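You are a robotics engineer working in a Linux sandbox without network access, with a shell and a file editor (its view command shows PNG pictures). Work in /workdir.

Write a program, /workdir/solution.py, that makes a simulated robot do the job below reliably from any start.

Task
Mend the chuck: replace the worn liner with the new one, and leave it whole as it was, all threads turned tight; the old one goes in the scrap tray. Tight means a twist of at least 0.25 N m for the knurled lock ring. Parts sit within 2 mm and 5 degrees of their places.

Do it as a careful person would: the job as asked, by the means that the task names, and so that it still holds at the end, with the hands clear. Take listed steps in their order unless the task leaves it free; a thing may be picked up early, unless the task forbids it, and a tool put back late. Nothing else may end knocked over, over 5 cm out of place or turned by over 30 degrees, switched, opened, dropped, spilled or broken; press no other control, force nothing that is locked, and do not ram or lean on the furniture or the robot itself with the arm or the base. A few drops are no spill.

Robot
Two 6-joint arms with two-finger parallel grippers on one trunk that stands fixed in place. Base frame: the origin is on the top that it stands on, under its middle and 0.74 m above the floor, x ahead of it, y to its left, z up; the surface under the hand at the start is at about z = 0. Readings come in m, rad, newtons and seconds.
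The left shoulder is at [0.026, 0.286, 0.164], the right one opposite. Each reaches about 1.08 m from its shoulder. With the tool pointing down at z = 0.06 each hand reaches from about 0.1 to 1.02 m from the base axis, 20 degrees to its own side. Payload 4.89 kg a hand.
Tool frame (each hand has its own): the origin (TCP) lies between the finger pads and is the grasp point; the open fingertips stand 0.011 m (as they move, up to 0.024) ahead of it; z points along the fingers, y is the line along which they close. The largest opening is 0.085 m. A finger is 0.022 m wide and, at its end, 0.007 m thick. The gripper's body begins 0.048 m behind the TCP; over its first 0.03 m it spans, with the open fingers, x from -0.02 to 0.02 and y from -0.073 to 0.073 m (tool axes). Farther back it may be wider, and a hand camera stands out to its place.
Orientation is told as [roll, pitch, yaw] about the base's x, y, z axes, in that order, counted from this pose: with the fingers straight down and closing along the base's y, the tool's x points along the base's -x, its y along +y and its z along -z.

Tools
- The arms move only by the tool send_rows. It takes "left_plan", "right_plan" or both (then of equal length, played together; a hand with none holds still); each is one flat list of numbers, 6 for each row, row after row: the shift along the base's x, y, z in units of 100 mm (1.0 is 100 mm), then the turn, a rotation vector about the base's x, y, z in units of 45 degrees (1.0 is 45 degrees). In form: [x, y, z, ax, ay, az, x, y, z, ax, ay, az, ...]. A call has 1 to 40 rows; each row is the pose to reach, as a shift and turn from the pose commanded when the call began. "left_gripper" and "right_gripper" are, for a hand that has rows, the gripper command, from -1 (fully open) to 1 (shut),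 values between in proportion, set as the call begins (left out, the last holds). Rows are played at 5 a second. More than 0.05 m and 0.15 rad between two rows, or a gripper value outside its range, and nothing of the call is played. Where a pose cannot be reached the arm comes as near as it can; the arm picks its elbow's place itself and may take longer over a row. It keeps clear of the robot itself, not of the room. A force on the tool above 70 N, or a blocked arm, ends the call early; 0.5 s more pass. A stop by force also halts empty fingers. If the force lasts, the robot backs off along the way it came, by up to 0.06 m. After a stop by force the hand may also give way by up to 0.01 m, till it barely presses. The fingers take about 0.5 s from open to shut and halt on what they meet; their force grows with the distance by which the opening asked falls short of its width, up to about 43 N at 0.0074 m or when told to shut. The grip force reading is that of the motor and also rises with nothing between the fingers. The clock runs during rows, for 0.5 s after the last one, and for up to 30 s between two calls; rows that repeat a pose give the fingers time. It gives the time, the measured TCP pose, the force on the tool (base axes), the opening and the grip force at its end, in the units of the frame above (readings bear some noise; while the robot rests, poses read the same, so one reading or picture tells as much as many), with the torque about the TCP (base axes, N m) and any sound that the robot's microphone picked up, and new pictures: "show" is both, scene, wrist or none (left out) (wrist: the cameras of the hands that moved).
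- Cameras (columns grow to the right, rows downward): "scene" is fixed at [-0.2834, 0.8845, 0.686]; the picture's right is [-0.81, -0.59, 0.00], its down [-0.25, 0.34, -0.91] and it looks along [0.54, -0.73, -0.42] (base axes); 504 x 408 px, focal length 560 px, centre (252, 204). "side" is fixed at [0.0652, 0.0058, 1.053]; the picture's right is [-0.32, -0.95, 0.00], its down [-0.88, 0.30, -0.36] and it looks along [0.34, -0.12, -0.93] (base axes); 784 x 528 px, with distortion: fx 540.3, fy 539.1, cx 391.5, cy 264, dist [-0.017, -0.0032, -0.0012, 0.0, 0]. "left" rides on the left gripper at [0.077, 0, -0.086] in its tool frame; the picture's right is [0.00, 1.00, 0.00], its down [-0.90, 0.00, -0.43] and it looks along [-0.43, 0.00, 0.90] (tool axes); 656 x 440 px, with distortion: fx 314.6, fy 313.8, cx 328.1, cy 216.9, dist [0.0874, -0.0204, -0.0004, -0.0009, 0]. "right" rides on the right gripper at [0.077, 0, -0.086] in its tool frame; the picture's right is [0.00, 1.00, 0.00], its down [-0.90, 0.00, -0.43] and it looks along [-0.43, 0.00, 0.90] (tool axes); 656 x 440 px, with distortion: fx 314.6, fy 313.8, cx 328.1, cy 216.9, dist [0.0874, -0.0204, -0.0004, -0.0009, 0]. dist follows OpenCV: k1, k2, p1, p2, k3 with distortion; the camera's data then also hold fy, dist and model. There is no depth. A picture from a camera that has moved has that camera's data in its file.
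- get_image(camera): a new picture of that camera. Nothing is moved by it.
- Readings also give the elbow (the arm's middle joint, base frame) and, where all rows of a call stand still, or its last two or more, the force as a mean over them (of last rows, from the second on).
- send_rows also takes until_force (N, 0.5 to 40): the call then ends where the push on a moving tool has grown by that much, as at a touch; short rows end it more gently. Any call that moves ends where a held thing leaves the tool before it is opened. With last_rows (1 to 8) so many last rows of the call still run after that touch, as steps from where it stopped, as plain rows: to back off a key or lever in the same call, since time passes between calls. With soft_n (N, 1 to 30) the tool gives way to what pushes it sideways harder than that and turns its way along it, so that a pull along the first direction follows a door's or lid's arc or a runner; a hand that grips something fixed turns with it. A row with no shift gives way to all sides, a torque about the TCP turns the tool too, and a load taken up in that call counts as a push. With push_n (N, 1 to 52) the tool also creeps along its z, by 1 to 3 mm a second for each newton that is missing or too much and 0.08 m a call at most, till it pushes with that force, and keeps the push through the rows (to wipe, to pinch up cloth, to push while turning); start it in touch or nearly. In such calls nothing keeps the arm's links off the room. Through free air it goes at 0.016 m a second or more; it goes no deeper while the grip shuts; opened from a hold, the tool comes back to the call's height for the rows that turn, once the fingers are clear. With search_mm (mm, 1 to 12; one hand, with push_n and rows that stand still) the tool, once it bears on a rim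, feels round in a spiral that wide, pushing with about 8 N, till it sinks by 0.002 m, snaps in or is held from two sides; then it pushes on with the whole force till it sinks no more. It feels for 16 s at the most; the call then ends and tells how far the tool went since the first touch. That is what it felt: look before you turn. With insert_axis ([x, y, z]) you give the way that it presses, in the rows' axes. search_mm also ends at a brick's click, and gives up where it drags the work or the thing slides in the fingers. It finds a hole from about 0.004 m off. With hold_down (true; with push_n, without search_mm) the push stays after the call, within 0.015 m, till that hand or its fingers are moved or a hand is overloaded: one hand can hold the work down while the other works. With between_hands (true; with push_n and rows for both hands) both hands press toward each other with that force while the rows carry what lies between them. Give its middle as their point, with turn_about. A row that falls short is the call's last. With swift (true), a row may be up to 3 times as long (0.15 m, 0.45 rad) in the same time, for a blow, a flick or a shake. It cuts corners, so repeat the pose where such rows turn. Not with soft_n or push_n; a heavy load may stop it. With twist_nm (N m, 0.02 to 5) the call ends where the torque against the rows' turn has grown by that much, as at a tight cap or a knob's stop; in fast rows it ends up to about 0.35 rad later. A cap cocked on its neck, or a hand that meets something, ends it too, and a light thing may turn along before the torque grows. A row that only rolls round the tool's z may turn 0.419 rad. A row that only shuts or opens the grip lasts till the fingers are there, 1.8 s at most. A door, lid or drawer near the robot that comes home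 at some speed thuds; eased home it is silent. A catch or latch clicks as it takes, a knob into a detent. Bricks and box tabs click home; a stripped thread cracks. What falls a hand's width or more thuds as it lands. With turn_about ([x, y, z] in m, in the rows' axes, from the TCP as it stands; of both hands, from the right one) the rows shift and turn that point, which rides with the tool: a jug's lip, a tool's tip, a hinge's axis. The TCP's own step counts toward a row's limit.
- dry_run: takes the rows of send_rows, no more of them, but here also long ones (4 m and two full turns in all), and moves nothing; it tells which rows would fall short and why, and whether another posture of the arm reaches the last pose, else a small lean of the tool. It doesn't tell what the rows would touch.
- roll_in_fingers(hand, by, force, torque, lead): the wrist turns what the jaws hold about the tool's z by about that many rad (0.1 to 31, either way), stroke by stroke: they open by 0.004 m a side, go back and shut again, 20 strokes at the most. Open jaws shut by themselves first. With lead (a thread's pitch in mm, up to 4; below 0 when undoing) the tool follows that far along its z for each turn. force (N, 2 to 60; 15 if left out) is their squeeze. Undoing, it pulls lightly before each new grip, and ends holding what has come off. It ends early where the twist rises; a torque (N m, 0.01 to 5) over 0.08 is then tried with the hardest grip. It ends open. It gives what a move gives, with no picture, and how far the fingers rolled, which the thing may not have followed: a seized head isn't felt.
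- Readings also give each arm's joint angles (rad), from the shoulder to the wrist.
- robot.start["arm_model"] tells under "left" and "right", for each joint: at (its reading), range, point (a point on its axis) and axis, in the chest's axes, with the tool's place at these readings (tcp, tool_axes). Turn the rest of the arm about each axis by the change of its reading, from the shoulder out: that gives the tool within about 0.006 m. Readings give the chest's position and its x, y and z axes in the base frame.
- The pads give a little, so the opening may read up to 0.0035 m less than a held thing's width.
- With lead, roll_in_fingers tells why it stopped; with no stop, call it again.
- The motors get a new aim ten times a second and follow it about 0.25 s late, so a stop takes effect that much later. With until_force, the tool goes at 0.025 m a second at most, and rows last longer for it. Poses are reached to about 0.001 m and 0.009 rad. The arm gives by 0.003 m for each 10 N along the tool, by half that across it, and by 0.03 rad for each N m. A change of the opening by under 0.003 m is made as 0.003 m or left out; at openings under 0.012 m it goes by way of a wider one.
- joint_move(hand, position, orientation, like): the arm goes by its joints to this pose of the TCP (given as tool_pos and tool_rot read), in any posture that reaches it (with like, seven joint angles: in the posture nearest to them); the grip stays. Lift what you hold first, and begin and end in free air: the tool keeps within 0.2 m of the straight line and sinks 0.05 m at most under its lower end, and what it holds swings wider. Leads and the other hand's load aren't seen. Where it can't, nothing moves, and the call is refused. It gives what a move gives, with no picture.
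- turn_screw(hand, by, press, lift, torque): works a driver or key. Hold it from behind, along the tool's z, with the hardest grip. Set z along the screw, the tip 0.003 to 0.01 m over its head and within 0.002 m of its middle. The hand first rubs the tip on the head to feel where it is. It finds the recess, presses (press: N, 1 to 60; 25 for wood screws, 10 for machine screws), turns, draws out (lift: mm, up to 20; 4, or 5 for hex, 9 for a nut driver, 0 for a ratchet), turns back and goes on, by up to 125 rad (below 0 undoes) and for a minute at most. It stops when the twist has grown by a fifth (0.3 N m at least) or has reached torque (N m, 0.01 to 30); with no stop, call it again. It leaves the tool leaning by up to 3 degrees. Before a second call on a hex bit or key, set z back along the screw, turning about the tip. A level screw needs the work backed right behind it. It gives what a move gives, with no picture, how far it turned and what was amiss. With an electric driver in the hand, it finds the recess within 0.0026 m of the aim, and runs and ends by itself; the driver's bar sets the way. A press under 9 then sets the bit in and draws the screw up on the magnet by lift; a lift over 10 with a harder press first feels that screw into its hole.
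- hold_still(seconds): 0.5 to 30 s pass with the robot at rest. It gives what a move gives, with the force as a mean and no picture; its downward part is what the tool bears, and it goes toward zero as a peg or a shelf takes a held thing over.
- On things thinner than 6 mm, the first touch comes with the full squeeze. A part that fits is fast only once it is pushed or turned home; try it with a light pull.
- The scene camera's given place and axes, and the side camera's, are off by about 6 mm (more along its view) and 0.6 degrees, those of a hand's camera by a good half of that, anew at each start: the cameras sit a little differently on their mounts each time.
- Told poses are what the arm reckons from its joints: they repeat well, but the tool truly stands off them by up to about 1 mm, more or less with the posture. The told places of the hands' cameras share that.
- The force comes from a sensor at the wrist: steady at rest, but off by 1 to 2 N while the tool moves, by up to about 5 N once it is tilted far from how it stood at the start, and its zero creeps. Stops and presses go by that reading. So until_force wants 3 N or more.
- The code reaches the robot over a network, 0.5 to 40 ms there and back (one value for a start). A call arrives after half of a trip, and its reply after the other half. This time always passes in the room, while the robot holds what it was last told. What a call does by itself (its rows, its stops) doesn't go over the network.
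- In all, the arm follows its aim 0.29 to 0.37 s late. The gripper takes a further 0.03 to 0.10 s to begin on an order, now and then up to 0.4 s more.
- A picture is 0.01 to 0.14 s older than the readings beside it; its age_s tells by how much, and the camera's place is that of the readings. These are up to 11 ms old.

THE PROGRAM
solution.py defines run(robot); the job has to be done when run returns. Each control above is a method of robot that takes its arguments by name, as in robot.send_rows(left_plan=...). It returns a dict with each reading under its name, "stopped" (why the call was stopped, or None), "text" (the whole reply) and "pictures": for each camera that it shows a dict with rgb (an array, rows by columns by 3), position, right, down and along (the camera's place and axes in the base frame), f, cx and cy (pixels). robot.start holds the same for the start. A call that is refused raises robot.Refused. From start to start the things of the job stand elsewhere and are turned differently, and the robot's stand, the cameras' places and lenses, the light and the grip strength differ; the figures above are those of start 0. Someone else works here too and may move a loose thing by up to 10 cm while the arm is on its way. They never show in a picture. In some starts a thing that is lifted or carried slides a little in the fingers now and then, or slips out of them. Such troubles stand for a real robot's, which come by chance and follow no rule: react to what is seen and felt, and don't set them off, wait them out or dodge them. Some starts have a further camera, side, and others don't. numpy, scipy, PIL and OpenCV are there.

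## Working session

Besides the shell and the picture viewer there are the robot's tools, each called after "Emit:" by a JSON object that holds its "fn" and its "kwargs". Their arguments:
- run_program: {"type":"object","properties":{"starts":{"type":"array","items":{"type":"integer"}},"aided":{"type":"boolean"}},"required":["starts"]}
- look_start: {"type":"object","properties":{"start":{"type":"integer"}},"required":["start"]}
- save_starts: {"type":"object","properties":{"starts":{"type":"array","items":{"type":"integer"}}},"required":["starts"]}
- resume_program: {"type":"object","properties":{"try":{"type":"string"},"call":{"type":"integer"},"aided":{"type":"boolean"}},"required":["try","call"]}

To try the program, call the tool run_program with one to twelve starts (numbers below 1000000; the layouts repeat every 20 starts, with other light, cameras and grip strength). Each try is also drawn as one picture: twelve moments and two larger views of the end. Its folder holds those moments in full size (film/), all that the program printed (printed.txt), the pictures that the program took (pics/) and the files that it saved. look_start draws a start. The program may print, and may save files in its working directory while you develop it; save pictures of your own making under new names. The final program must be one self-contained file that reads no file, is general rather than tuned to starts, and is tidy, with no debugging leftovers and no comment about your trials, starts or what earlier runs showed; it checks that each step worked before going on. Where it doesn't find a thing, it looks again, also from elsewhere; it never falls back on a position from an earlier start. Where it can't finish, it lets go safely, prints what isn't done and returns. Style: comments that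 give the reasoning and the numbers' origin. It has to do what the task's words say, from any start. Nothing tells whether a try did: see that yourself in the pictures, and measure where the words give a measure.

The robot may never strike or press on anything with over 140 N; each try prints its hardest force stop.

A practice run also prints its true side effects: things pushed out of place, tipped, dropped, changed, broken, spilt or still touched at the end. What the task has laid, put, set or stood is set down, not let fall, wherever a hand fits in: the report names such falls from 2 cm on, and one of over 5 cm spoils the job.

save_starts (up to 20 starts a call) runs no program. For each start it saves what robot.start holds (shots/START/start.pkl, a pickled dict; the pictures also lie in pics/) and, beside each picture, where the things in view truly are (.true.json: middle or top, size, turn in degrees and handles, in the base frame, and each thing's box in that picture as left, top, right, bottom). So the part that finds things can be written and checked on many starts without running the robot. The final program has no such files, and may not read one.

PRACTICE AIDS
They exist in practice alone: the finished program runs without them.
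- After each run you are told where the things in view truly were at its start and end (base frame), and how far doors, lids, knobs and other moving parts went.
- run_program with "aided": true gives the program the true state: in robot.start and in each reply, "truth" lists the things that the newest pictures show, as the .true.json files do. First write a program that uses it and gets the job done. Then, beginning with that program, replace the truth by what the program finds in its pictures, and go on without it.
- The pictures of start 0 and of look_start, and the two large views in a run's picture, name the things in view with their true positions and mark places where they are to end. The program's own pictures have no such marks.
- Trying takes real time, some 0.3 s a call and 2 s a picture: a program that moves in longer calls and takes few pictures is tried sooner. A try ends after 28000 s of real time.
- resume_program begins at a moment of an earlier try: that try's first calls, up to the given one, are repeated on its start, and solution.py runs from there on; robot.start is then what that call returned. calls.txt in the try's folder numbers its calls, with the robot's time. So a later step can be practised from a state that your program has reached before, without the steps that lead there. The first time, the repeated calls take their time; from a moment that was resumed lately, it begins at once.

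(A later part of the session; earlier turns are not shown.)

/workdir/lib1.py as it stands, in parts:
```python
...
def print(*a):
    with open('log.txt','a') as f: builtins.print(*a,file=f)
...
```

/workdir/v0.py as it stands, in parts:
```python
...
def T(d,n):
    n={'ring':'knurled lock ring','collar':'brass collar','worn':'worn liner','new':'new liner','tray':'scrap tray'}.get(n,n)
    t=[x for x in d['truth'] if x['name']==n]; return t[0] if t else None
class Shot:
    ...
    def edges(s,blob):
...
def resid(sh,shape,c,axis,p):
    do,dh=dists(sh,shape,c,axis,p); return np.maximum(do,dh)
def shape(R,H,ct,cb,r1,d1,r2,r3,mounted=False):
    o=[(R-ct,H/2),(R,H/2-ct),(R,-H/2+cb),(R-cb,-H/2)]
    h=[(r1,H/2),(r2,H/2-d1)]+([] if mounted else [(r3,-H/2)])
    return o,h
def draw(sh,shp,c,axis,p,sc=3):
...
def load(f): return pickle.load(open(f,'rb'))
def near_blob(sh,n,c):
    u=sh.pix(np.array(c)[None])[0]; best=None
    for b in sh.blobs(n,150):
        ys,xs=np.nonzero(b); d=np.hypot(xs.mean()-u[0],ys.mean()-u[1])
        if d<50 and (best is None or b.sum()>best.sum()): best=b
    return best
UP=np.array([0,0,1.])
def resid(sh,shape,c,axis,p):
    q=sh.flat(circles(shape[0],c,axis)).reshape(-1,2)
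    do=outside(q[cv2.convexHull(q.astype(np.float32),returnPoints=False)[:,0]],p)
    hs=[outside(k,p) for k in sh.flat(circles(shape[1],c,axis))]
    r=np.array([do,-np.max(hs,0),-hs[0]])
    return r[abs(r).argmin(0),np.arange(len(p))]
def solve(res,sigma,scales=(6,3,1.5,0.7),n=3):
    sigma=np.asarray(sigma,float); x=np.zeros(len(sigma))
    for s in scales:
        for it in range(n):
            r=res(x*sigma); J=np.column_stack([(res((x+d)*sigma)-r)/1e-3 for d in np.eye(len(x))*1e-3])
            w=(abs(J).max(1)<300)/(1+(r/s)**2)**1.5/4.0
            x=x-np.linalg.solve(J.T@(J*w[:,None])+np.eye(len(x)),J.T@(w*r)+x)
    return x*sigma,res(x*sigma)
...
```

```bash
cd /workdir && ls && cat lib1.py && cat e6.py
```

```text
cal.pkl
crop.py
cstat.py
e1.py
e2.py
e3.py
e4.py
e5.py
e6.py
ev.py
g.png
g2.png
grid.py
lib0.py
lib1.py
m_left.png
m_right.png
m_scene.png
m_side.png
mont.py
pgrid.py
pics
runs
shots
solution.py
start0
summ.py
t1.py
t2.py
v0.py
import numpy as np, cv2, pickle
from scipy.spatial.transform import Rotation as Rot
import builtins
def print(*a):
    with open('log.txt','a') as f: builtins.print(*a,file=f)
R0=np.diag([-1.,1.,-1.])
def rmat(rpy): return Rot.from_euler('xyz',rpy).as_matrix()@R0
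def truth(o,name):
    t=[x for x in o['truth'] if x['name']==name]
    return t[0] if t else None
class Bot:
    def __init__(s,robot):
        s.r=robot; s.last=robot.start; s.n=0
    def pos(s,h): return np.array(s.last[h+'_tool_pos'])
    def rpy(s,h):
        r=np.array(s.last[h+'_tool_rot']); q=s.last[h+'_joint angles']
        y=(q[6]-q[0])*(1 if h=='left' else -1)
        r[2]+=2*np.pi*round((y-r[2])/2/np.pi); return r
    def rep(s,h,tag=''):
        l=s.last
        print(tag,l['t'],h[0],l[h+'_tool_pos'],l[h+'_tool_rot'],'F',l[h+'_contact_force'],'T',l[h+'_torque'],'w',l[h+'_gripper_width'],l[h+'_grasp_force'],(l['stopped'] or '')[:90], l.get('sound') or '')
    def rows(s,h,pts,step=0.04,astep=0.13):
        p0=s.pos(h); a0=s.rpy(h); R=rmat(a0); out=[]; p,a=p0,a0
        for q,b in pts:
            q=np.array(q,float); b=a if b is None else np.array(b,float)
            n=max(1,int(np.ceil(max(np.linalg.norm(q-p)/step,np.linalg.norm(b-a)/astep))))
            for k in range(1,n+1):
                out.append(list((p+(q-p)*k/n-p0)/0.1)+list(Rot.from_matrix(rmat(a+(b-a)*k/n)@R.T).as_rotvec()/(np.pi/4)))
            p,a=q,b
        return out
    def reach(s,h,pts):
        rows=s.rows(h,pts,1,1.0)
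        o=s.r.dry_run(**{h+'_plan':[float(x) for r in rows for x in r]})
        return 'fall short' not in o['text']
    def go(s,h,p,rpy=None,w=None,step=0.04,hold=1,quiet=False,**kw):
        if rpy is not None and abs(rpy[2]-s.rpy(h)[2])>2.8:
            s.go(h,(s.pos(h)+p)/2,(s.rpy(h)+rpy)/2,w,step,0)
        rows=s.rows(h,[(p,rpy)],step); rows+= [rows[-1]]*hold
        a={h+'_plan':[float(x) for r in rows for x in r]}
        if w is not None: a[h+'_gripper']=float(np.clip(1-2*w/0.085,-1,1))
        s.last=s.r.send_rows(**a,**kw)
        if not quiet or s.last['stopped'] or np.linalg.norm(s.pos(h)-p)>0.003: s.rep(h,'go'+str(np.round(p,4)))
        return s.last
    def fine(s,h,p,rpy):
        for k in range(3):
            s.go(h,p,rpy,quiet=True)
            if np.linalg.norm(s.pos(h)-p)<0.0004: break
        s.rep(h,'fine%d '%k+str(np.round(s.pos(h)-p,4)))
    def grip(s,h,w,n=3):
        g=float(np.clip(1-2*w/0.085,-1,1))
        s.last=s.r.send_rows(**{h+'_plan':[0.]*6*n,h+'_gripper':g}); s.rep(h,'grip')
    def pic(s,c,name=None):
        o=s.r.get_image(camera=c); p=o['pictures'][c]
        s.n+=1
        pickle.dump({'pic':p,'hand':c,'truth':o.get('truth'),'state':{k:v for k,v in s.last.items() if k not in('pictures','truth')}},open(f'p{s.n:02d}_{name or c}.pkl','wb'))
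        s.o=o
        return o
NAMES={'ring':'knurled lock ring','collar':'brass collar','worn':'worn liner','new':'new liner'}
SG={'left':1,'right':-1}
def home(b,h):
    p=b.pos(h); b.go(h,[p[0],p[1],max(p[2],0.22)],quiet=True)
    b.go(h,[0.38,0.5*SG[h],0.36],[0,0,0],w=0.085,quiet=True)
def inhand(b,h,n,tag):
    o=b.pic(h,'held_'+n+'_'+tag); t=truth(o,NAMES[n])
    if t is None: print('NOT SEEN',n); return None
    d=np.array(t['centre'])-b.pos(h)
    print('   INHAND',n,tag,np.round(d,4),'tilt',t['tilt'],'at',t['centre'])
    return d
def pick(b,h,n,dz,w,yaw=0):
    A=[0,0,yaw]
    for k in range(5):
        t=truth(b.pic(h,'far_'+n),NAMES[n]) or truth(b.r.start,NAMES[n]); c=np.array(t['centre'])
        b.go(h,[c[0],c[1],0.15],A,w=0.075,quiet=True)
        t=truth(b.pic(h,'hover_'+n),NAMES[n]); c2=np.array(t['centre'])
        if np.linalg.norm(c2-c)>0.003: print('   MOVED at hover',n,c,c2); continue
        b.go(h,c+[0,0,0.055],A,quiet=True)
        t=truth(b.pic(h,'near_'+n),NAMES[n]); c2=np.array(t['centre'])
        if np.linalg.norm(c2-c)>0.003: print('   MOVED at near',n,c,c2); b.go(h,[c[0],c[1],0.15],A,quiet=True);continue
        b.fine(h,c+[0,0,dz],A)
        t=truth(b.pic(h,'at_'+n),NAMES[n]); c2=np.array(t['centre'])
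        if np.linalg.norm(c2-c)>0.003: print('   MOVED at at',n,c,c2); b.go(h,[c[0],c[1],0.15],A,quiet=True);continue
        break
    b.grip(h,w)
    b.go(h,c+[0,0,dz+0.03],A,step=0.01)
    inhand(b,h,n,'lift')
    b.go(h,[c[0],c[1],0.15],A,quiet=True)
def park(b,h,n,xy,half,yaw=0,floor=0,wo=0.075):
    A=[0,0,yaw]
    b.go(h,[xy[0],xy[1],0.15],A,quiet=True)
    d=inhand(b,h,n,'over')
    if np.linalg.norm(d)>0.05: raise SystemExit
    b.go(h,[xy[0],xy[1],floor+half-d[2]+0.012],A,quiet=True)
    b.go(h,[xy[0],xy[1],floor+half-d[2]-0.006],A,until_force=4)
    b.grip(h,wo)
    b.go(h,[xy[0],xy[1],0.15],A,quiet=True)
    print('   PARKED',truth(b.pic(h,'parked_'+n),NAMES[n]))
def mount(b,h,n,C,zc,yaw=0):
    A=[0,0,yaw]
    b.go(h,[C[0],C[1],0.15],A,quiet=True)
    d=inhand(b,h,n,'over')
    if np.linalg.norm(d)>0.05: raise SystemExit
    p=np.array([C[0],C[1],zc])-d*[0,0,1]
    b.fine(h,p+[0,0,0.03],A)
    d=inhand(b,h,n,'near')
    b.go(h,p-[0,0,0.004],A,until_force=5)
    d=inhand(b,h,n,'in')
def run(robot):
    try: run2(robot)
    except SystemExit:
        b=B[0]
        for c in ('left','right','scene'): o=b.pic(c,'lost')
        print(o['truth'][:4])
B=[]
def run2(robot):
    b=Bot(robot); B.append(b)
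    C=np.array(truth(robot.start,NAMES['ring'])['centre'])
    for h in SG:
        p=b.pos(h); b.go(h,[p[0],p[1],0.38],quiet=True); home(b,h)
    for h in ('right','left'):
        s=SG[h]
        for p,a in (([0.30,0.25*s,0.40],[0,0.3,0]),([0.40,0.0,0.40],[0,0.3,0]),([0.22,0.1*s,0.38],[0,0.44,0])):
            b.go(h,p,a,quiet=True); b.pic(h,'survey_'+h)
        b.go(h,[C[0],C[1],0.22],[0,0,0],quiet=True); b.pic(h,'cal_'+h)
        for z,y in((0.12,0),(0.12,1.2),(0.12,-1.0),(0.12,-2.4),(0.082,-1.0),(0.082,0)):
            b.go(h,[C[0],C[1],z],[0,0,y*s],quiet=True); b.pic(h,'cal_'+h)
        if h=='right': home(b,h)
    h='left'
    b.grip(h,0.068)
    for k in range(4):
        b.last=robot.roll_in_fingers(hand=h,by=-26,force=40,torque=1.0,lead=-2.0); b.rep(h,'roll %s %s'%(b.last.get('fingers rolled'),b.last.get('strokes')))
        if b.last['stopped']: break
    a=b.rpy(h)
    b.go(h,[C[0],C[1],0.15],[0,0,a[2]],step=0.01)
    inhand(b,h,'ring','lift')
    T=truth(robot.start,'scrap tray'); N=np.array(truth(robot.start,'new liner')['centre']); L=np.array(truth(robot.start,'leaflet')['centre'])
    obs=[(C,0.07),(np.array(T['top']),0.08),(N,0.03),(np.array([0.03,0,0]),0.07),(np.array([0.06,0.42,0]),0.2)]
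    def spot():
        best=None
        for x in np.arange(0.12,L[0]-0.2,0.01):
            for y in np.arange(-0.1,0.4,0.01):
                cl=min(np.hypot(x-o[0],y-o[1])-r for o,r in obs)
                sc=min(cl,0.075)*10-np.hypot(x-C[0],y-C[1])
                if best is None or sc>best[0]: best=(sc,x,y)
        obs.append((np.array([best[1],best[2],0]),0.03)); return best[1:]
    park(b,h,'ring',spot(),0.015)
    pick(b,h,'collar',0.0155,0.043)
    park(b,h,'collar',spot(),0.008)
    ty=(np.radians(T['yaw'])+np.pi)%np.pi-np.pi/2
    h2='left' if T['top'][1]>-0.1 else 'right'
    if h2!=h: home(b,h); b.go(h2,[C[0],C[1],0.25],[0,0,0],quiet=True)
    pick(b,h2,'worn',0.026,0.033)
    b.go(h2,[T['top'][0],T['top'][1],0.15],[0,0,ty],quiet=True)
    T2=truth(b.pic(h2,'tray'),'scrap tray'); print('   TRAY',T,T2)
    park(b,h2,'worn',T2['top'],0.012,ty,0.004,0.05)
    if h2!=h: home(b,h2); b.go(h,[C[0],C[1],0.25],[0,0,0],quiet=True)
    b.go(h,[C[0],C[1],0.15],[0,0,0],quiet=True); b.pic(h,'bare')
    pick(b,h,'new',0.022,0.033)
    mount(b,h,'new',C,0.07); b.grip(h,0.06); b.go(h,[C[0],C[1],0.13],quiet=True); print('   SEATED',truth(b.pic(h,'seated_new'),NAMES['new']))
    pick(b,h,'collar',0.0155,0.043)
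    mount(b,h,'collar',C,0.0785); b.grip(h,0.07); b.go(h,[C[0],C[1],0.13],quiet=True); print('   SEATED',truth(b.pic(h,'seated_collar'),NAMES['collar']))
    pick(b,h,'ring',0.008,0.0)
    mount(b,h,'ring',C,0.081)
    for k in range(4):
        b.last=robot.roll_in_fingers(hand=h,by=26,force=40,torque=0.5,lead=2.0); b.rep(h,'roll %s %s'%(b.last.get('fingers rolled'),b.last.get('strokes')))
        if b.last['stopped']: break
    b.go(h,[C[0],C[1],0.13],[0,0,b.rpy(h)[2]],quiet=True); print('   SEATED',truth(b.pic(h,'seated_ring'),NAMES['ring']))
    home(b,h)
```

```bash
cd /workdir && cat v0.py && cat pgrid.py && cat ev.py && ls runs && ls runs/009_start0 && nproc && free -g
```

```text
import numpy as np, cv2, pickle, glob
from scipy.spatial.transform import Rotation as Rot
from scipy.optimize import least_squares
from scipy.ndimage import map_coordinates
R0=np.diag([-1.,1.,-1.])
def rmat(rpy): return Rot.from_euler('xyz',rpy).as_matrix()@R0
def T(d,n):
    n={'ring':'knurled lock ring','collar':'brass collar','worn':'worn liner','new':'new liner','tray':'scrap tray'}.get(n,n)
    t=[x for x in d['truth'] if x['name']==n]; return t[0] if t else None
class Shot:
    def __init__(s,pic,mount=np.zeros(6)):
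        s.rgb=pic['rgb']; s.K=np.array([[pic['f'],0,pic['cx']],[0,pic.get('fy',pic['f']),pic['cy']],[0,0,1.]])
        s.dist=np.array(pic.get('dist',np.zeros(5)),float); s.f=pic['f']
        s.told=np.array(pic['position'],float); U,_,V=np.linalg.svd(np.column_stack([pic['right'],pic['down'],pic['along']])); s.told_axes=U@V
        s.set_mount(mount)
        a=np.log(cv2.GaussianBlur(s.rgb.astype(np.float32),(0,0),0.8)+6)
        rg,bg,lum=a[...,0]-a[...,1],a[...,2]-a[...,1],a[...,1]
        g=(rg<-0.15)&(bg<0.05)&(bg-rg<0.4)&(bg>-0.35)&(lum>3.7)
        rg,bg,lum=rg-np.median(rg[g]),bg-np.median(bg[g]),lum-np.median(lum[g])
        s.ch=rg,bg,lum
        s.masks={'table':(abs(rg)<0.12)&(abs(bg)<0.11),
                 'ring':(bg-rg>0.56)&(bg>0.33),
                 'collar':(bg<-0.32)&(rg<0.75),
                 'new':(rg>0.75)&(bg>-0.45),
                 'worn':(rg>0.36)&(rg<0.62)&(bg<0.04)&(bg>-0.22),
                 'plate':(bg>0.2)&(bg-rg>0.12)&(bg-rg<0.56),
                 'paper':(abs(rg-0.28)<0.12)&(abs(bg-0.1)<0.12)&(lum>-0.3)}
    def set_mount(s,m):
        s.pos=s.told+s.told_axes@m[:3]; s.axes=s.told_axes@Rot.from_rotvec(m[3:]).as_matrix()
    def flat(s,P):
        d=(np.asarray(P)-s.pos)@s.axes; return s.f*d[...,:2]/np.maximum(d[...,2:],1e-3)
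    def pix(s,P):
        q=s.flat(P).reshape(-1,2)/s.f
        return cv2.projectPoints(np.c_[q,np.ones(len(q))],np.zeros(3),np.zeros(3),s.K,s.dist)[0][:,0]
    def undist(s,uv): return s.f*cv2.undistortPoints(np.asarray(uv,float).reshape(-1,1,2),s.K,s.dist)[:,0]
    def onplane(s,uv,z):
        q=s.undist(uv)/s.f; d=np.c_[q,np.ones(len(q))]@s.axes.T; return s.pos+d*((z-s.pos[2])/d[:,2:])
    def blobs(s,n,minarea=40):
        m=cv2.morphologyEx(s.masks[n].astype(np.uint8),cv2.MORPH_OPEN,np.ones((3,3),np.uint8))
        m=cv2.morphologyEx(m,cv2.MORPH_CLOSE,np.ones((3,3),np.uint8))
        k,lab,st,cen=cv2.connectedComponentsWithStats(m)
        return [lab==i for i in range(1,k) if st[i,4]>=minarea]
    def edges(s,blob):
        m=blob.astype(np.uint8)
        cs=[c[:,0] for c in cv2.findContours(m,cv2.RETR_LIST,cv2.CHAIN_APPROX_NONE)[0] if len(c)>15]
        p=np.vstack(cs); H,W=m.shape
        p=p[(p[:,0]>3)&(p[:,0]<W-4)&(p[:,1]>3)&(p[:,1]<H-4)]
        sm=cv2.GaussianBlur(m.astype(np.float32),(0,0),2.0); gy,gx=np.gradient(sm)
        n=-np.c_[gx[p[:,1],p[:,0]],gy[p[:,1],p[:,0]]]; n/=np.linalg.norm(n,axis=1,keepdims=True)+1e-9
        t=np.arange(-3,4.01,0.25); q=p[:,None]+t[None,:,None]*n[:,None]
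        prof=np.stack([map_coordinates(s.rgb[...,c].astype(np.float32),[q[...,1],q[...,0]],order=1,mode='nearest') for c in range(3)],-1)
        g=np.linalg.norm(prof[:,4:]-prof[:,:-4],axis=-1); tm=t[2:-2]
        g=g*np.exp(-((tm-0.5)/3)**2)
        k=g.argmax(1); w=np.maximum(g-0.6*g.max(1,keepdims=True),0)*(abs(tm-tm[k][:,None])<1.3)+1e-9
        off=(w*tm).sum(1)/w.sum(1)
        return s.undist(p+off[:,None]*n)
ANG=np.linspace(0,2*np.pi,48,endpoint=False); UNIT=np.c_[np.cos(ANG),np.sin(ANG),0*ANG]*1.0014
def circles(prof,c,axis):
    x=np.cross([0.6,0.8,0.01],axis); x/=np.linalg.norm(x); B=np.array([x,np.cross(axis,x),axis])
    return np.array([c+(UNIT*r+[0,0,z])@B for r,z in prof])
def outside(poly,p):
    e=np.roll(poly,-1,0)-poly; n=np.c_[e[:,1],-e[:,0]]; n/=np.linalg.norm(n,axis=1,keepdims=True)+1e-12
    d=(n*poly).sum(1); sg=np.sign((d-n@poly.mean(0)).sum())
    return (sg*(p@n.T-d)).max(1)
def dists(sh,shape,c,axis,p):
    q=sh.flat(circles(shape[0],c,axis)).reshape(-1,2)
    do=outside(q[cv2.convexHull(q.astype(np.float32),returnPoints=False)[:,0]],p)
    dh=np.max([outside(k,p) for k in sh.flat(circles(shape[1],c,axis))],0)
    return do,-dh
def resid(sh,shape,c,axis,p):
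    do,dh=dists(sh,shape,c,axis,p); return np.maximum(do,dh)
def shape(R,H,ct,cb,r1,d1,r2,r3,mounted=False):
    o=[(R-ct,H/2),(R,H/2-ct),(R,-H/2+cb),(R-cb,-H/2)]
    h=[(r1,H/2),(r2,H/2-d1)]+([] if mounted else [(r3,-H/2)])
    return o,h
def draw(sh,shp,c,axis,p,sc=3):
    im=cv2.resize(sh.rgb[:,:,::-1],None,fx=sc,fy=sc,interpolation=cv2.INTER_CUBIC).copy()
    for prof,col in zip(shp,((0,255,255),(255,255,0))):
        for k in circles(prof,c,axis): cv2.polylines(im,[np.round(((sh.pix(k)+0.5)*sc-0.5)*8).astype(np.int32)],True,col,1,cv2.LINE_AA,3)
    if p is not None:
        uv=cv2.projectPoints(np.c_[p/sh.f,np.ones(len(p))],np.zeros(3),np.zeros(3),sh.K,sh.dist)[0][:,0]
        for u in uv: cv2.circle(im,tuple(np.round((u+0.5)*sc-0.5).astype(int)),1,(0,0,255),-1)
    u=sh.pix(c[None])[0]*sc; x0=int(np.clip(u[0]-110*sc,0,im.shape[1]-220*sc)); y0=int(np.clip(u[1]-105*sc,0,im.shape[0]-210*sc))
    return im[y0:y0+210*sc,x0:x0+220*sc]
def load(f): return pickle.load(open(f,'rb'))
def near_blob(sh,n,c):
    u=sh.pix(np.array(c)[None])[0]; best=None
    for b in sh.blobs(n,150):
        ys,xs=np.nonzero(b); d=np.hypot(xs.mean()-u[0],ys.mean()-u[1])
        if d<50 and (best is None or b.sum()>best.sum()): best=b
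    return best
UP=np.array([0,0,1.])
def resid(sh,shape,c,axis,p):
    q=sh.flat(circles(shape[0],c,axis)).reshape(-1,2)
    do=outside(q[cv2.convexHull(q.astype(np.float32),returnPoints=False)[:,0]],p)
    hs=[outside(k,p) for k in sh.flat(circles(shape[1],c,axis))]
    r=np.array([do,-np.max(hs,0),-hs[0]])
    return r[abs(r).argmin(0),np.arange(len(p))]
def solve(res,sigma,scales=(6,3,1.5,0.7),n=3):
    sigma=np.asarray(sigma,float); x=np.zeros(len(sigma))
    for s in scales:
        for it in range(n):
            r=res(x*sigma); J=np.column_stack([(res((x+d)*sigma)-r)/1e-3 for d in np.eye(len(x))*1e-3])
            w=(abs(J).max(1)<300)/(1+(r/s)**2)**1.5/4.0
            x=x-np.linalg.solve(J.T@(J*w[:,None])+np.eye(len(x)),J.T@(w*r)+x)
    return x*sigma,res(x*sigma)
RING_M=shape(0.0287,0.03,0.0021,0.0025,0.0189,0.0035,0.0189,0.025,True)
def calib(run,h,idx=None):
    ds=[load(f) for f in sorted(glob.glob(run+f'/p*_cal_{h}.pkl'))]
    if idx: ds=[ds[i] for i in idx]
    C=np.array(T(ds[0],'ring')['centre']); S=[Shot(d['pic']) for d in ds]; E=[s.edges(near_blob(s,'ring',C))[::2] for s in S]
    def f(x):
        r=[]
        for s,e in zip(S,E):
            s.set_mount(x[:6]); r.append(resid(s,RING_M,C+[x[6],x[7],0],UP,e))
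        return np.concatenate(r)
    x,r=solve(f,[.003]*3+[.005]*3+[.01]*2,(10,5,3,1.5,0.7))
    return x,r,C+[x[6],x[7],0]
import sys,cv2,numpy as np,pickle,os
out=sys.argv[1]; cols=int(sys.argv[2]); ims=[]
for f in sys.argv[3:]:
    im=pickle.load(open(f,'rb'))['pic']['rgb'][:,:,::-1].copy(); cv2.putText(im,os.path.basename(f),(5,20),0,0.6,(0,0,255),2); ims.append(im)
H=max(i.shape[0] for i in ims);W=max(i.shape[1] for i in ims)
ims=[cv2.copyMakeBorder(i,0,H-i.shape[0],0,W-i.shape[1],0) for i in ims]
while len(ims)%cols: ims.append(ims[0]*0)
cv2.imwrite(out,np.vstack([np.hstack(ims[i:i+cols]) for i in range(0,len(ims),cols)]))
import sys,re,numpy as np
for d in sys.argv[1:]:
    print(d); last={}
    for l in open(d+'/log.txt'):
        m=re.search(r'INHAND (\w+) (\w+) \[(.*?)\] tilt (\d+)',l)
        if m:
            v=np.array([float(x) for x in m[3].split()]); n=m[1]
            nom={'ring':-.008,'collar':-.0155,'worn':-.026,'new':-.0225}[n]
            if np.linalg.norm(v-[0,0,nom])>0.0028 or int(m[4])>2: print(l.rstrip()[:150])
        elif re.search('MOVED|NOT|left the|force on the tool (rose|above)|blocked',l): print(l.rstrip()[:200])
        elif l.startswith('[{'): print(l.rstrip()[:700])
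002_start0
003_start0
004_start0
005_start0
006_start5
007_start1
007_start3
007_start4
008_start11
008_start19
008_start2
008_start7
008_start9
009_start0
009_start10
009_start13
009_start14
009_start15
009_start16
009_start17
009_start18
009_start3
009_start32
009_start6
009_start8
calls.txt
film
film.png
log.txt
p01_survey_right.pkl
p02_survey_right.pkl
p03_survey_right.pkl
p04_cal_right.pkl
p05_cal_right.pkl
p06_cal_right.pkl
p07_cal_right.pkl
p08_cal_right.pkl
p09_cal_right.pkl
p10_cal_right.pkl
p11_survey_left.pkl
p12_survey_left.pkl
p13_survey_left.pkl
p14_cal_left.pkl
p15_cal_left.pkl
p16_cal_left.pkl
p17_cal_left.pkl
p18_cal_left.pkl
p19_cal_left.pkl
p20_cal_left.pkl
p21_held_ring_lift.pkl
p22_held_ring_over.pkl
p23_parked_ring.pkl
p24_far_collar.pkl
p25_hover_collar.pkl
p26_near_collar.pkl
p27_at_collar.pkl
p28_held_collar_lift.pkl
p29_held_collar_over.pkl
p30_parked_collar.pkl
p31_far_worn.pkl
p32_hover_worn.pkl
p33_near_worn.pkl
p34_at_worn.pkl
p35_held_worn_lift.pkl
p36_tray.pkl
p37_held_worn_over.pkl
p38_parked_worn.pkl
p39_bare.pkl
p40_far_new.pkl
p41_hover_new.pkl
p42_near_new.pkl
p43_at_new.pkl
p44_held_new_lift.pkl
p45_held_new_over.pkl
p46_held_new_near.pkl
p47_held_new_in.pkl
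p48_seated_new.pkl
p49_far_collar.pkl
p50_hover_collar.pkl
p51_near_collar.pkl
p52_at_collar.pkl
p53_held_collar_lift.pkl
p54_held_collar_over.pkl
p55_held_collar_near.pkl
p56_held_collar_in.pkl
p57_seated_collar.pkl
p58_far_ring.pkl
p59_hover_ring.pkl
p60_near_ring.pkl
p61_at_ring.pkl
p62_held_ring_lift.pkl
p63_held_ring_over.pkl
p64_held_ring_near.pkl
p65_held_ring_in.pkl
p66_seated_ring.pkl
pics
printed.txt
solution.py
2
               total        used        free      shared  buff/cache   available
Mem:               3           0           2           0           1           3
Swap:              0           0           0
```

```bash
cd /workdir && R=runs/009_start0 && python pgrid.py g.png 3 $R/p01* $R/p02* $R/p03* $R/p11* $R/p12* $R/p13* && python pgrid.py g2.png 3 $R/p26* $R/p28* $R/p33* $R/p35* $R/p42* $R/p46* $R/p48* $R/p57* $R/p64*
```

```text
(no output)
```

View /workdir/g.png

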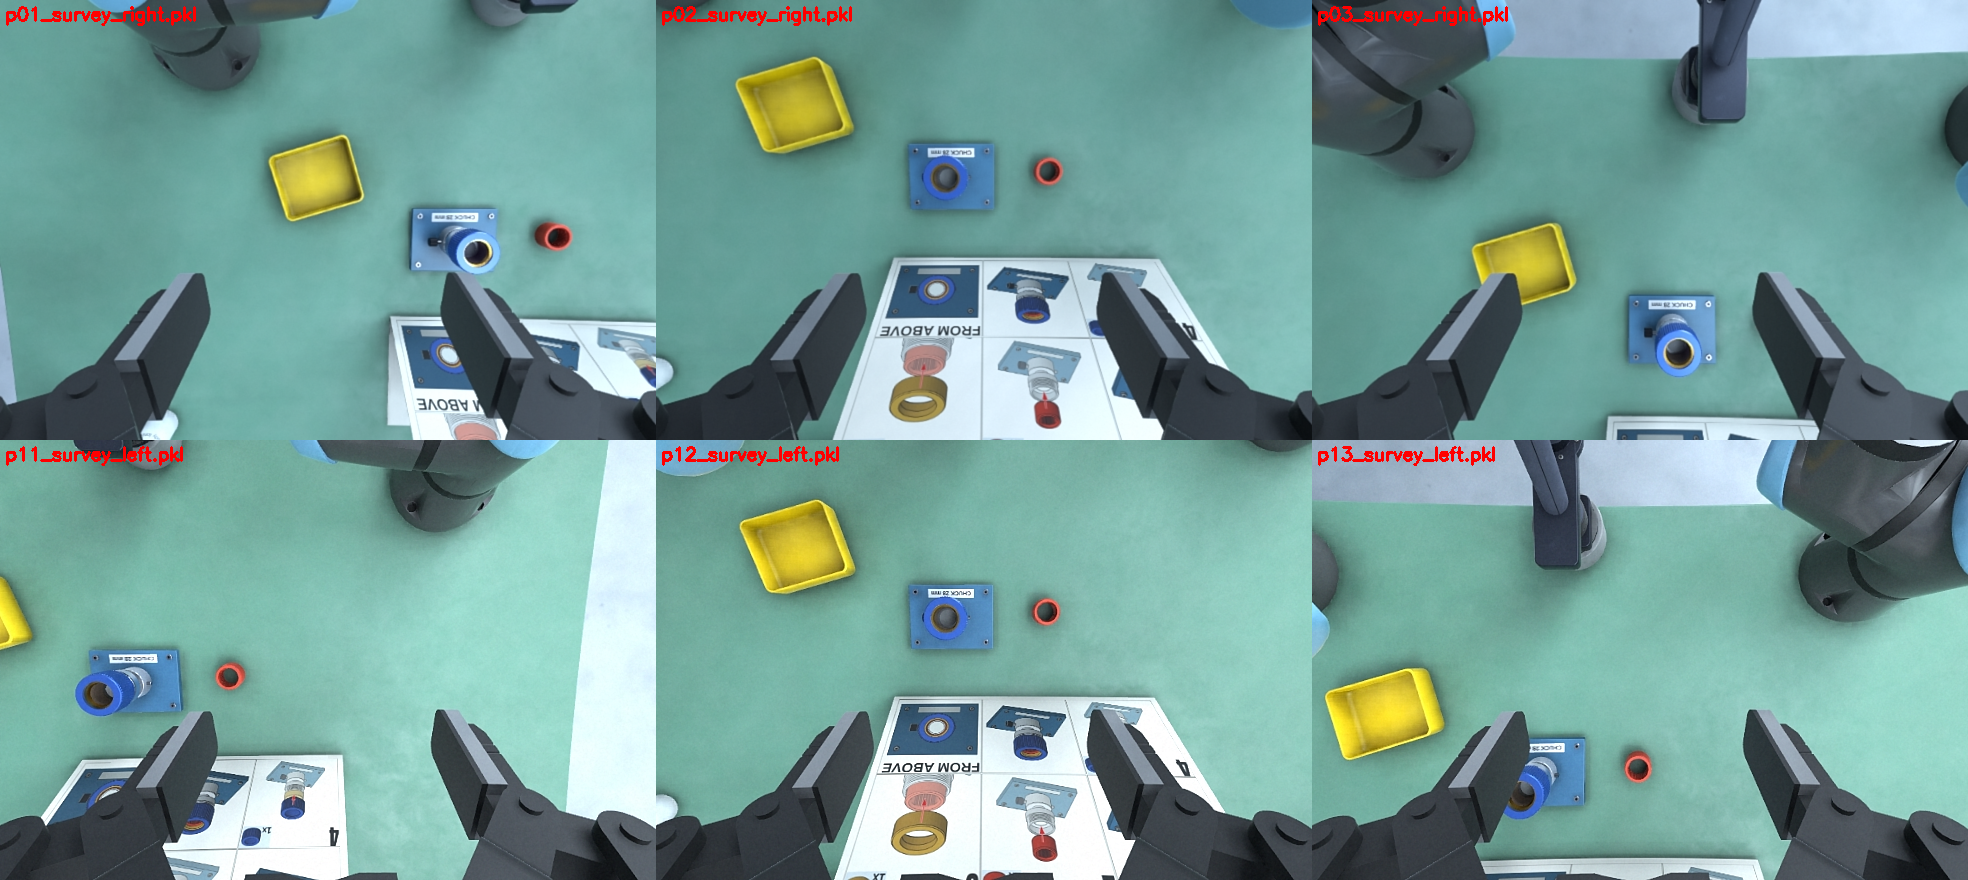

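View /workdir/g2.png

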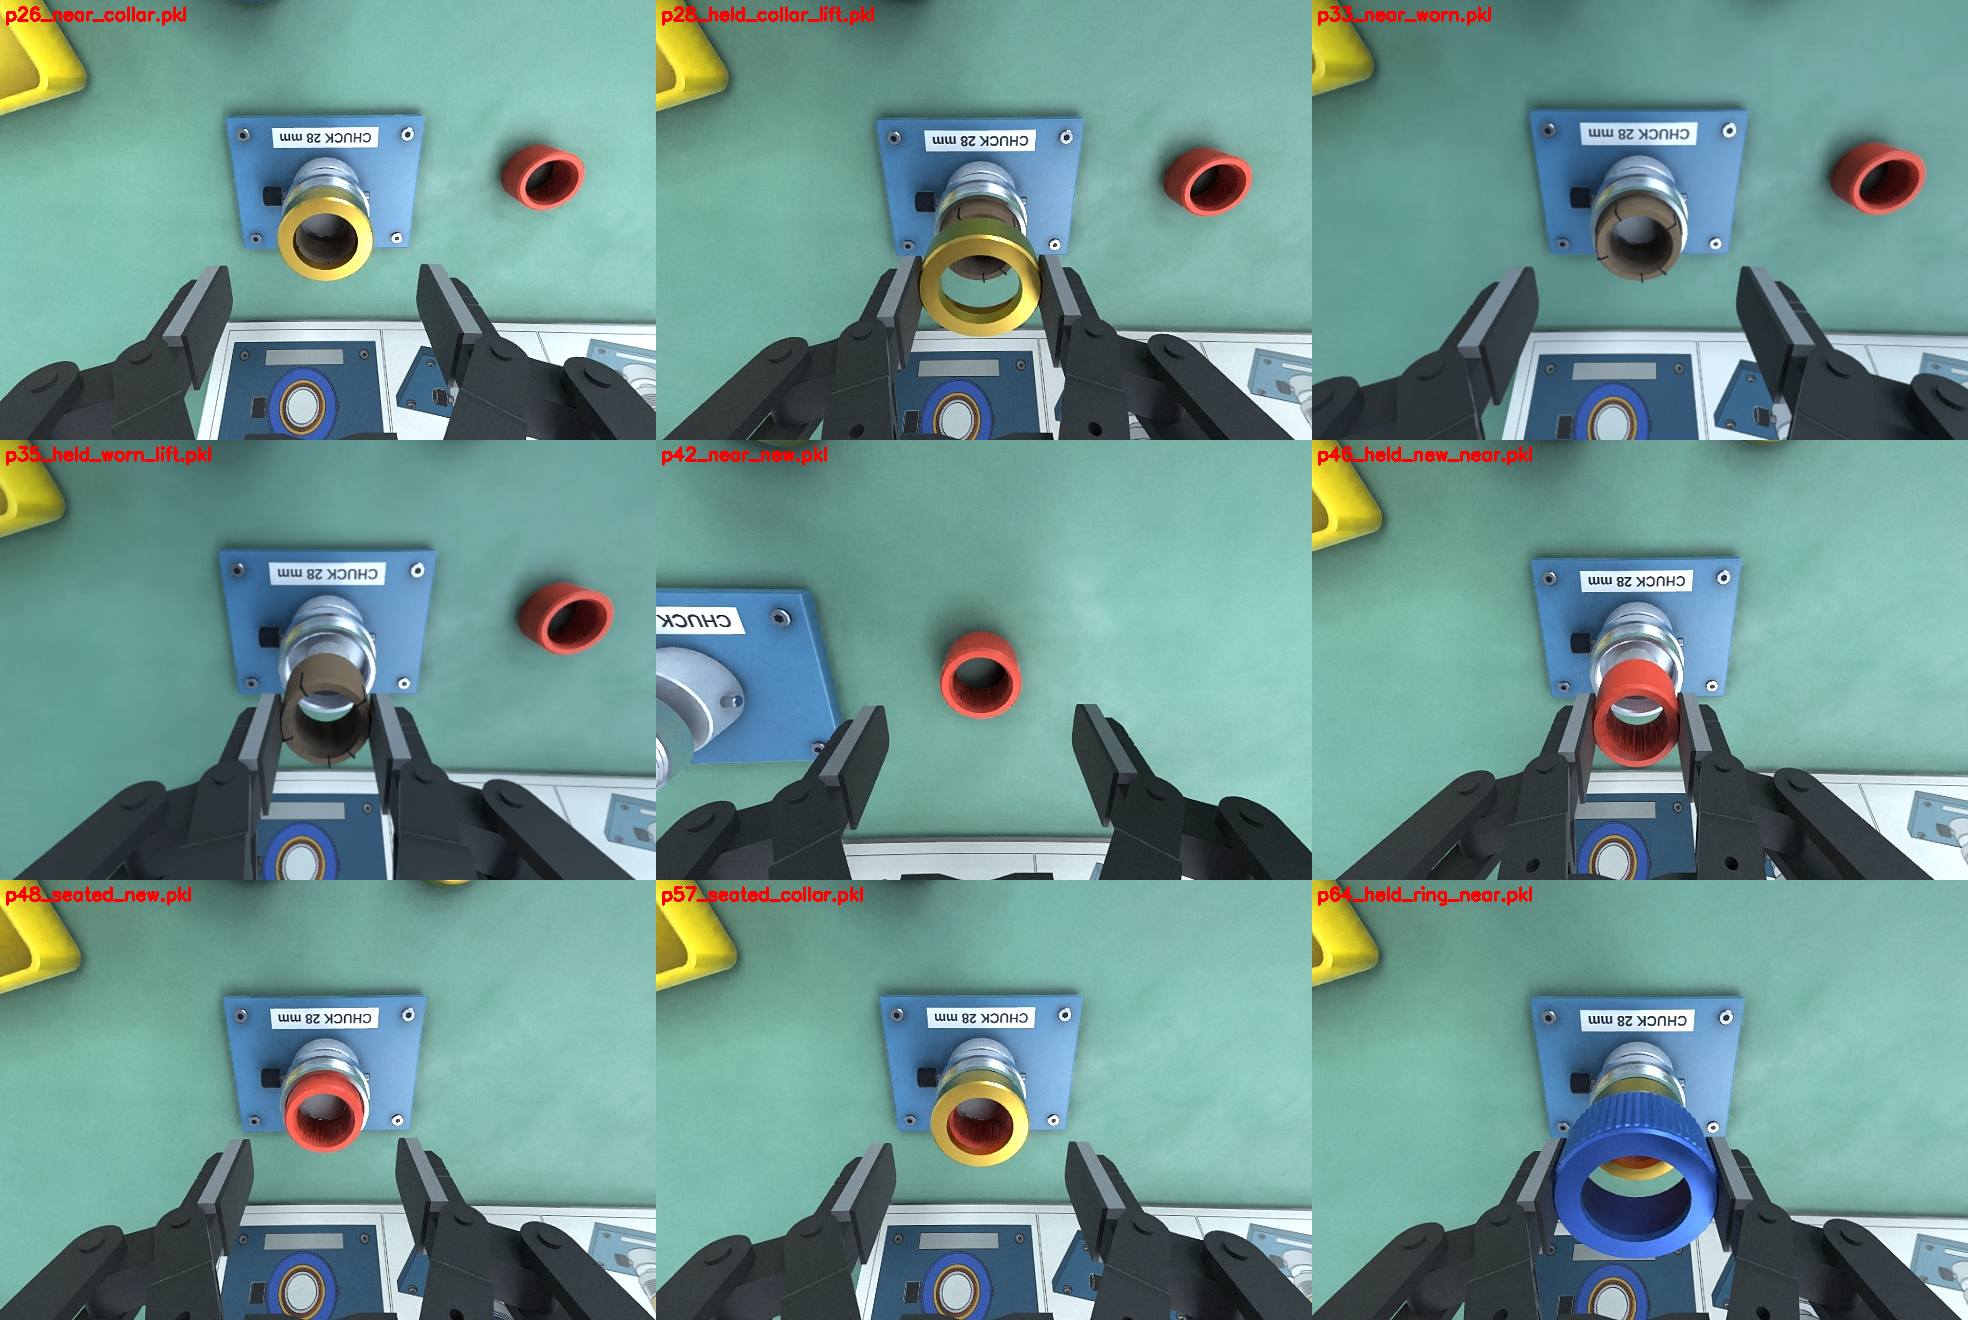

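```bash
cd /workdir && export OMP_NUM_THREADS=1 && cat > f1.py <<'E'
from v0 import *
import sys
cal=load('cal.pkl'); print(list(cal)[:2])
runs=sorted({k[0] for k in cal})
def views(part,tags,runs):
    for run in runs:
        for tag in tags:
            for f in sorted(glob.glob(f'{run}/p*_{tag}.pkl')):
                d=load(f); t=T(d,part)
                if t is None or t['tilt']>0: continue
                x,C=cal[(run,d['hand'])]; sh=Shot(d['pic'],x[:6]); c=np.array(t['centre'])+[x[6],x[7],0]
                b=near_blob(sh,part,c)
                if b is None: continue
                yield f,sh,c,sh.edges(b)[::2]
part=sys.argv[1]
init={'collar':[.0245,.0155,.001,.001,.0165,.004,.0165,.021],'new':[.02,.024,.001,.001,.014,.012,.0135,.014],'worn':[.02,.024,.001,.001,.014,.012,.0135,.014],'ring':[0.0287,0.03,0.0021,0.0025,0.0189,0.0035,0.0189,0.025]}[part]
tags={'collar':['parked_collar','held_collar_over','hover_collar','near_collar'],'new':['hover_new','near_new','at_new'],'worn':['parked_worn','held_worn_over'],'ring':['parked_ring','near_ring','at_ring','held_ring_over']}[part]
V=[v for v in views(part,tags,runs[::3]) if not (part=='collar' and abs(v[2][2]-.079)<.002)]
print(len(V))
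p=np.array(init); off=np.zeros((len(V),3))
for it in range(4):
    shp=shape(*p)
    for i,(f,sh,c,e) in enumerate(V):
        off[i],r=solve(lambda x:resid(sh,shp,c+x,UP,e),[.002,.002,.0005],(3,1.5,.7),2)
    dp,r=solve(lambda x:np.concatenate([resid(sh,shape(*(p+x)),c+o,UP,e) for (f,sh,c,e),o in zip(V,off)]),[.001]*8,(1.5,.7),2)
    p+=dp; print(np.round(p*1e3,2),np.median(abs(r)),np.round(off.mean(0)*1e3,2),np.round(off.std(0)*1e3,2))
ims=[draw(sh,shape(*p),c+o,UP,e) for (f,sh,c,e),o in list(zip(V,off))[:6]]
cv2.imwrite(f'fit_{part}.png',np.vstack([np.hstack(ims[:3]),np.hstack(ims[3:6])]))
E
(python f1.py collar > o1.txt; python f1.py new >> o1.txt) & (python f1.py worn > o2.txt; python f1.py ring >> o2.txt); wait; cat o1.txt o2.txt
```

```text
[('runs/008_start11', 'left'), ('runs/008_start11', 'right')]
23
[23.63 14.98  0.18 -0.6  16.21  5.   15.62 21.05] 0.34597150584630043 [-0.04 -0.15 -0.44] [0.32 0.3  0.3 ]
[23.46 15.02  0.09 -0.68 16.17  5.06 15.49 21.05] 0.25448299558034826 [-0.07 -0.09 -0.3 ] [0.34 0.28 0.24]
[23.4  15.07  0.08 -0.67 16.16  5.11 15.46 21.06] 0.2356767025214358 [-0.12 -0.06 -0.18] [0.35 0.27 0.19]
[23.37 15.1   0.09 -0.65 16.15  5.11 15.44 21.07] 0.2284870872745408 [-0.16 -0.05 -0.12] [0.37 0.26 0.17]
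[('runs/008_start11', 'left'), ('runs/008_start11', 'right')]
18
[19.77 22.02  0.17  0.03 14.67 11.93 13.18 14.9 ] 0.21475407919487566 [ 0.2  -0.08 -0.51] [0.45 0.23 0.41]
[19.78 21.58  0.08  0.05 14.61 11.87 12.99 14.79] 0.1754318873371261 [ 0.09 -0.05 -0.3 ] [0.4  0.22 0.22]
[19.76 21.48  0.07  0.03 14.59 11.88 12.88 14.75] 0.16815464663537227 [ 0.06 -0.05 -0.22] [0.39 0.22 0.16]
[1.974e+01 2.145e+01 6.000e-02 1.000e-02 1.459e+01 1.187e+01 1.280e+01
 1.473e+01] 0.16362289273001807 [ 0.04 -0.04 -0.17] [0.38 0.22 0.13]
[('runs/008_start11', 'left'), ('runs/008_start11', 'right')]
11
[19.67 23.45  0.51  1.2  14.48 11.99 13.3  15.04] 1.4970668442177235 [-0.32 -0.67 -0.07] [0.54 1.14 0.07]
[19.33 23.04  0.33  1.19 14.93 12.02 13.22 15.5 ] 0.9594165659266158 [-0.14 -0.1  -0.09] [0.37 0.99 0.11]
[19.05 23.09  0.08  0.76 15.18 12.07 13.03 15.61] 0.8115529803186663 [-0.06  0.28 -0.03] [0.36 0.92 0.05]
[1.893e+01 2.317e+01 2.000e-02 4.100e-01 1.531e+01 1.209e+01 1.285e+01
 1.565e+01] 0.7407042281439074 [-0.    0.43 -0.01] [0.37 0.92 0.06]
[('runs/008_start11', 'left'), ('runs/008_start11', 'right')]
19
[28.54 29.26  1.58  1.75 18.77  3.42 18.54 24.96] 0.40683787479282785 [ 0.07  0.06 -0.23] [0.34 0.33 0.14]
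[28.46 28.94  1.37  1.49 18.67  3.25 18.36 24.86] 0.3770970185742897 [-0.02  0.04 -0.16] [0.34 0.33 0.17]
[28.42 28.86  1.32  1.42 18.63  2.87 18.18 24.83] 0.3674380770249357 [-0.07  0.03 -0.09] [0.34 0.32 0.19]
[28.4  28.91  1.34  1.46 18.64  2.13 17.99 24.85] 0.35749375562771846 [-0.12  0.03 -0.05] [0.35 0.32 0.2 ]
```

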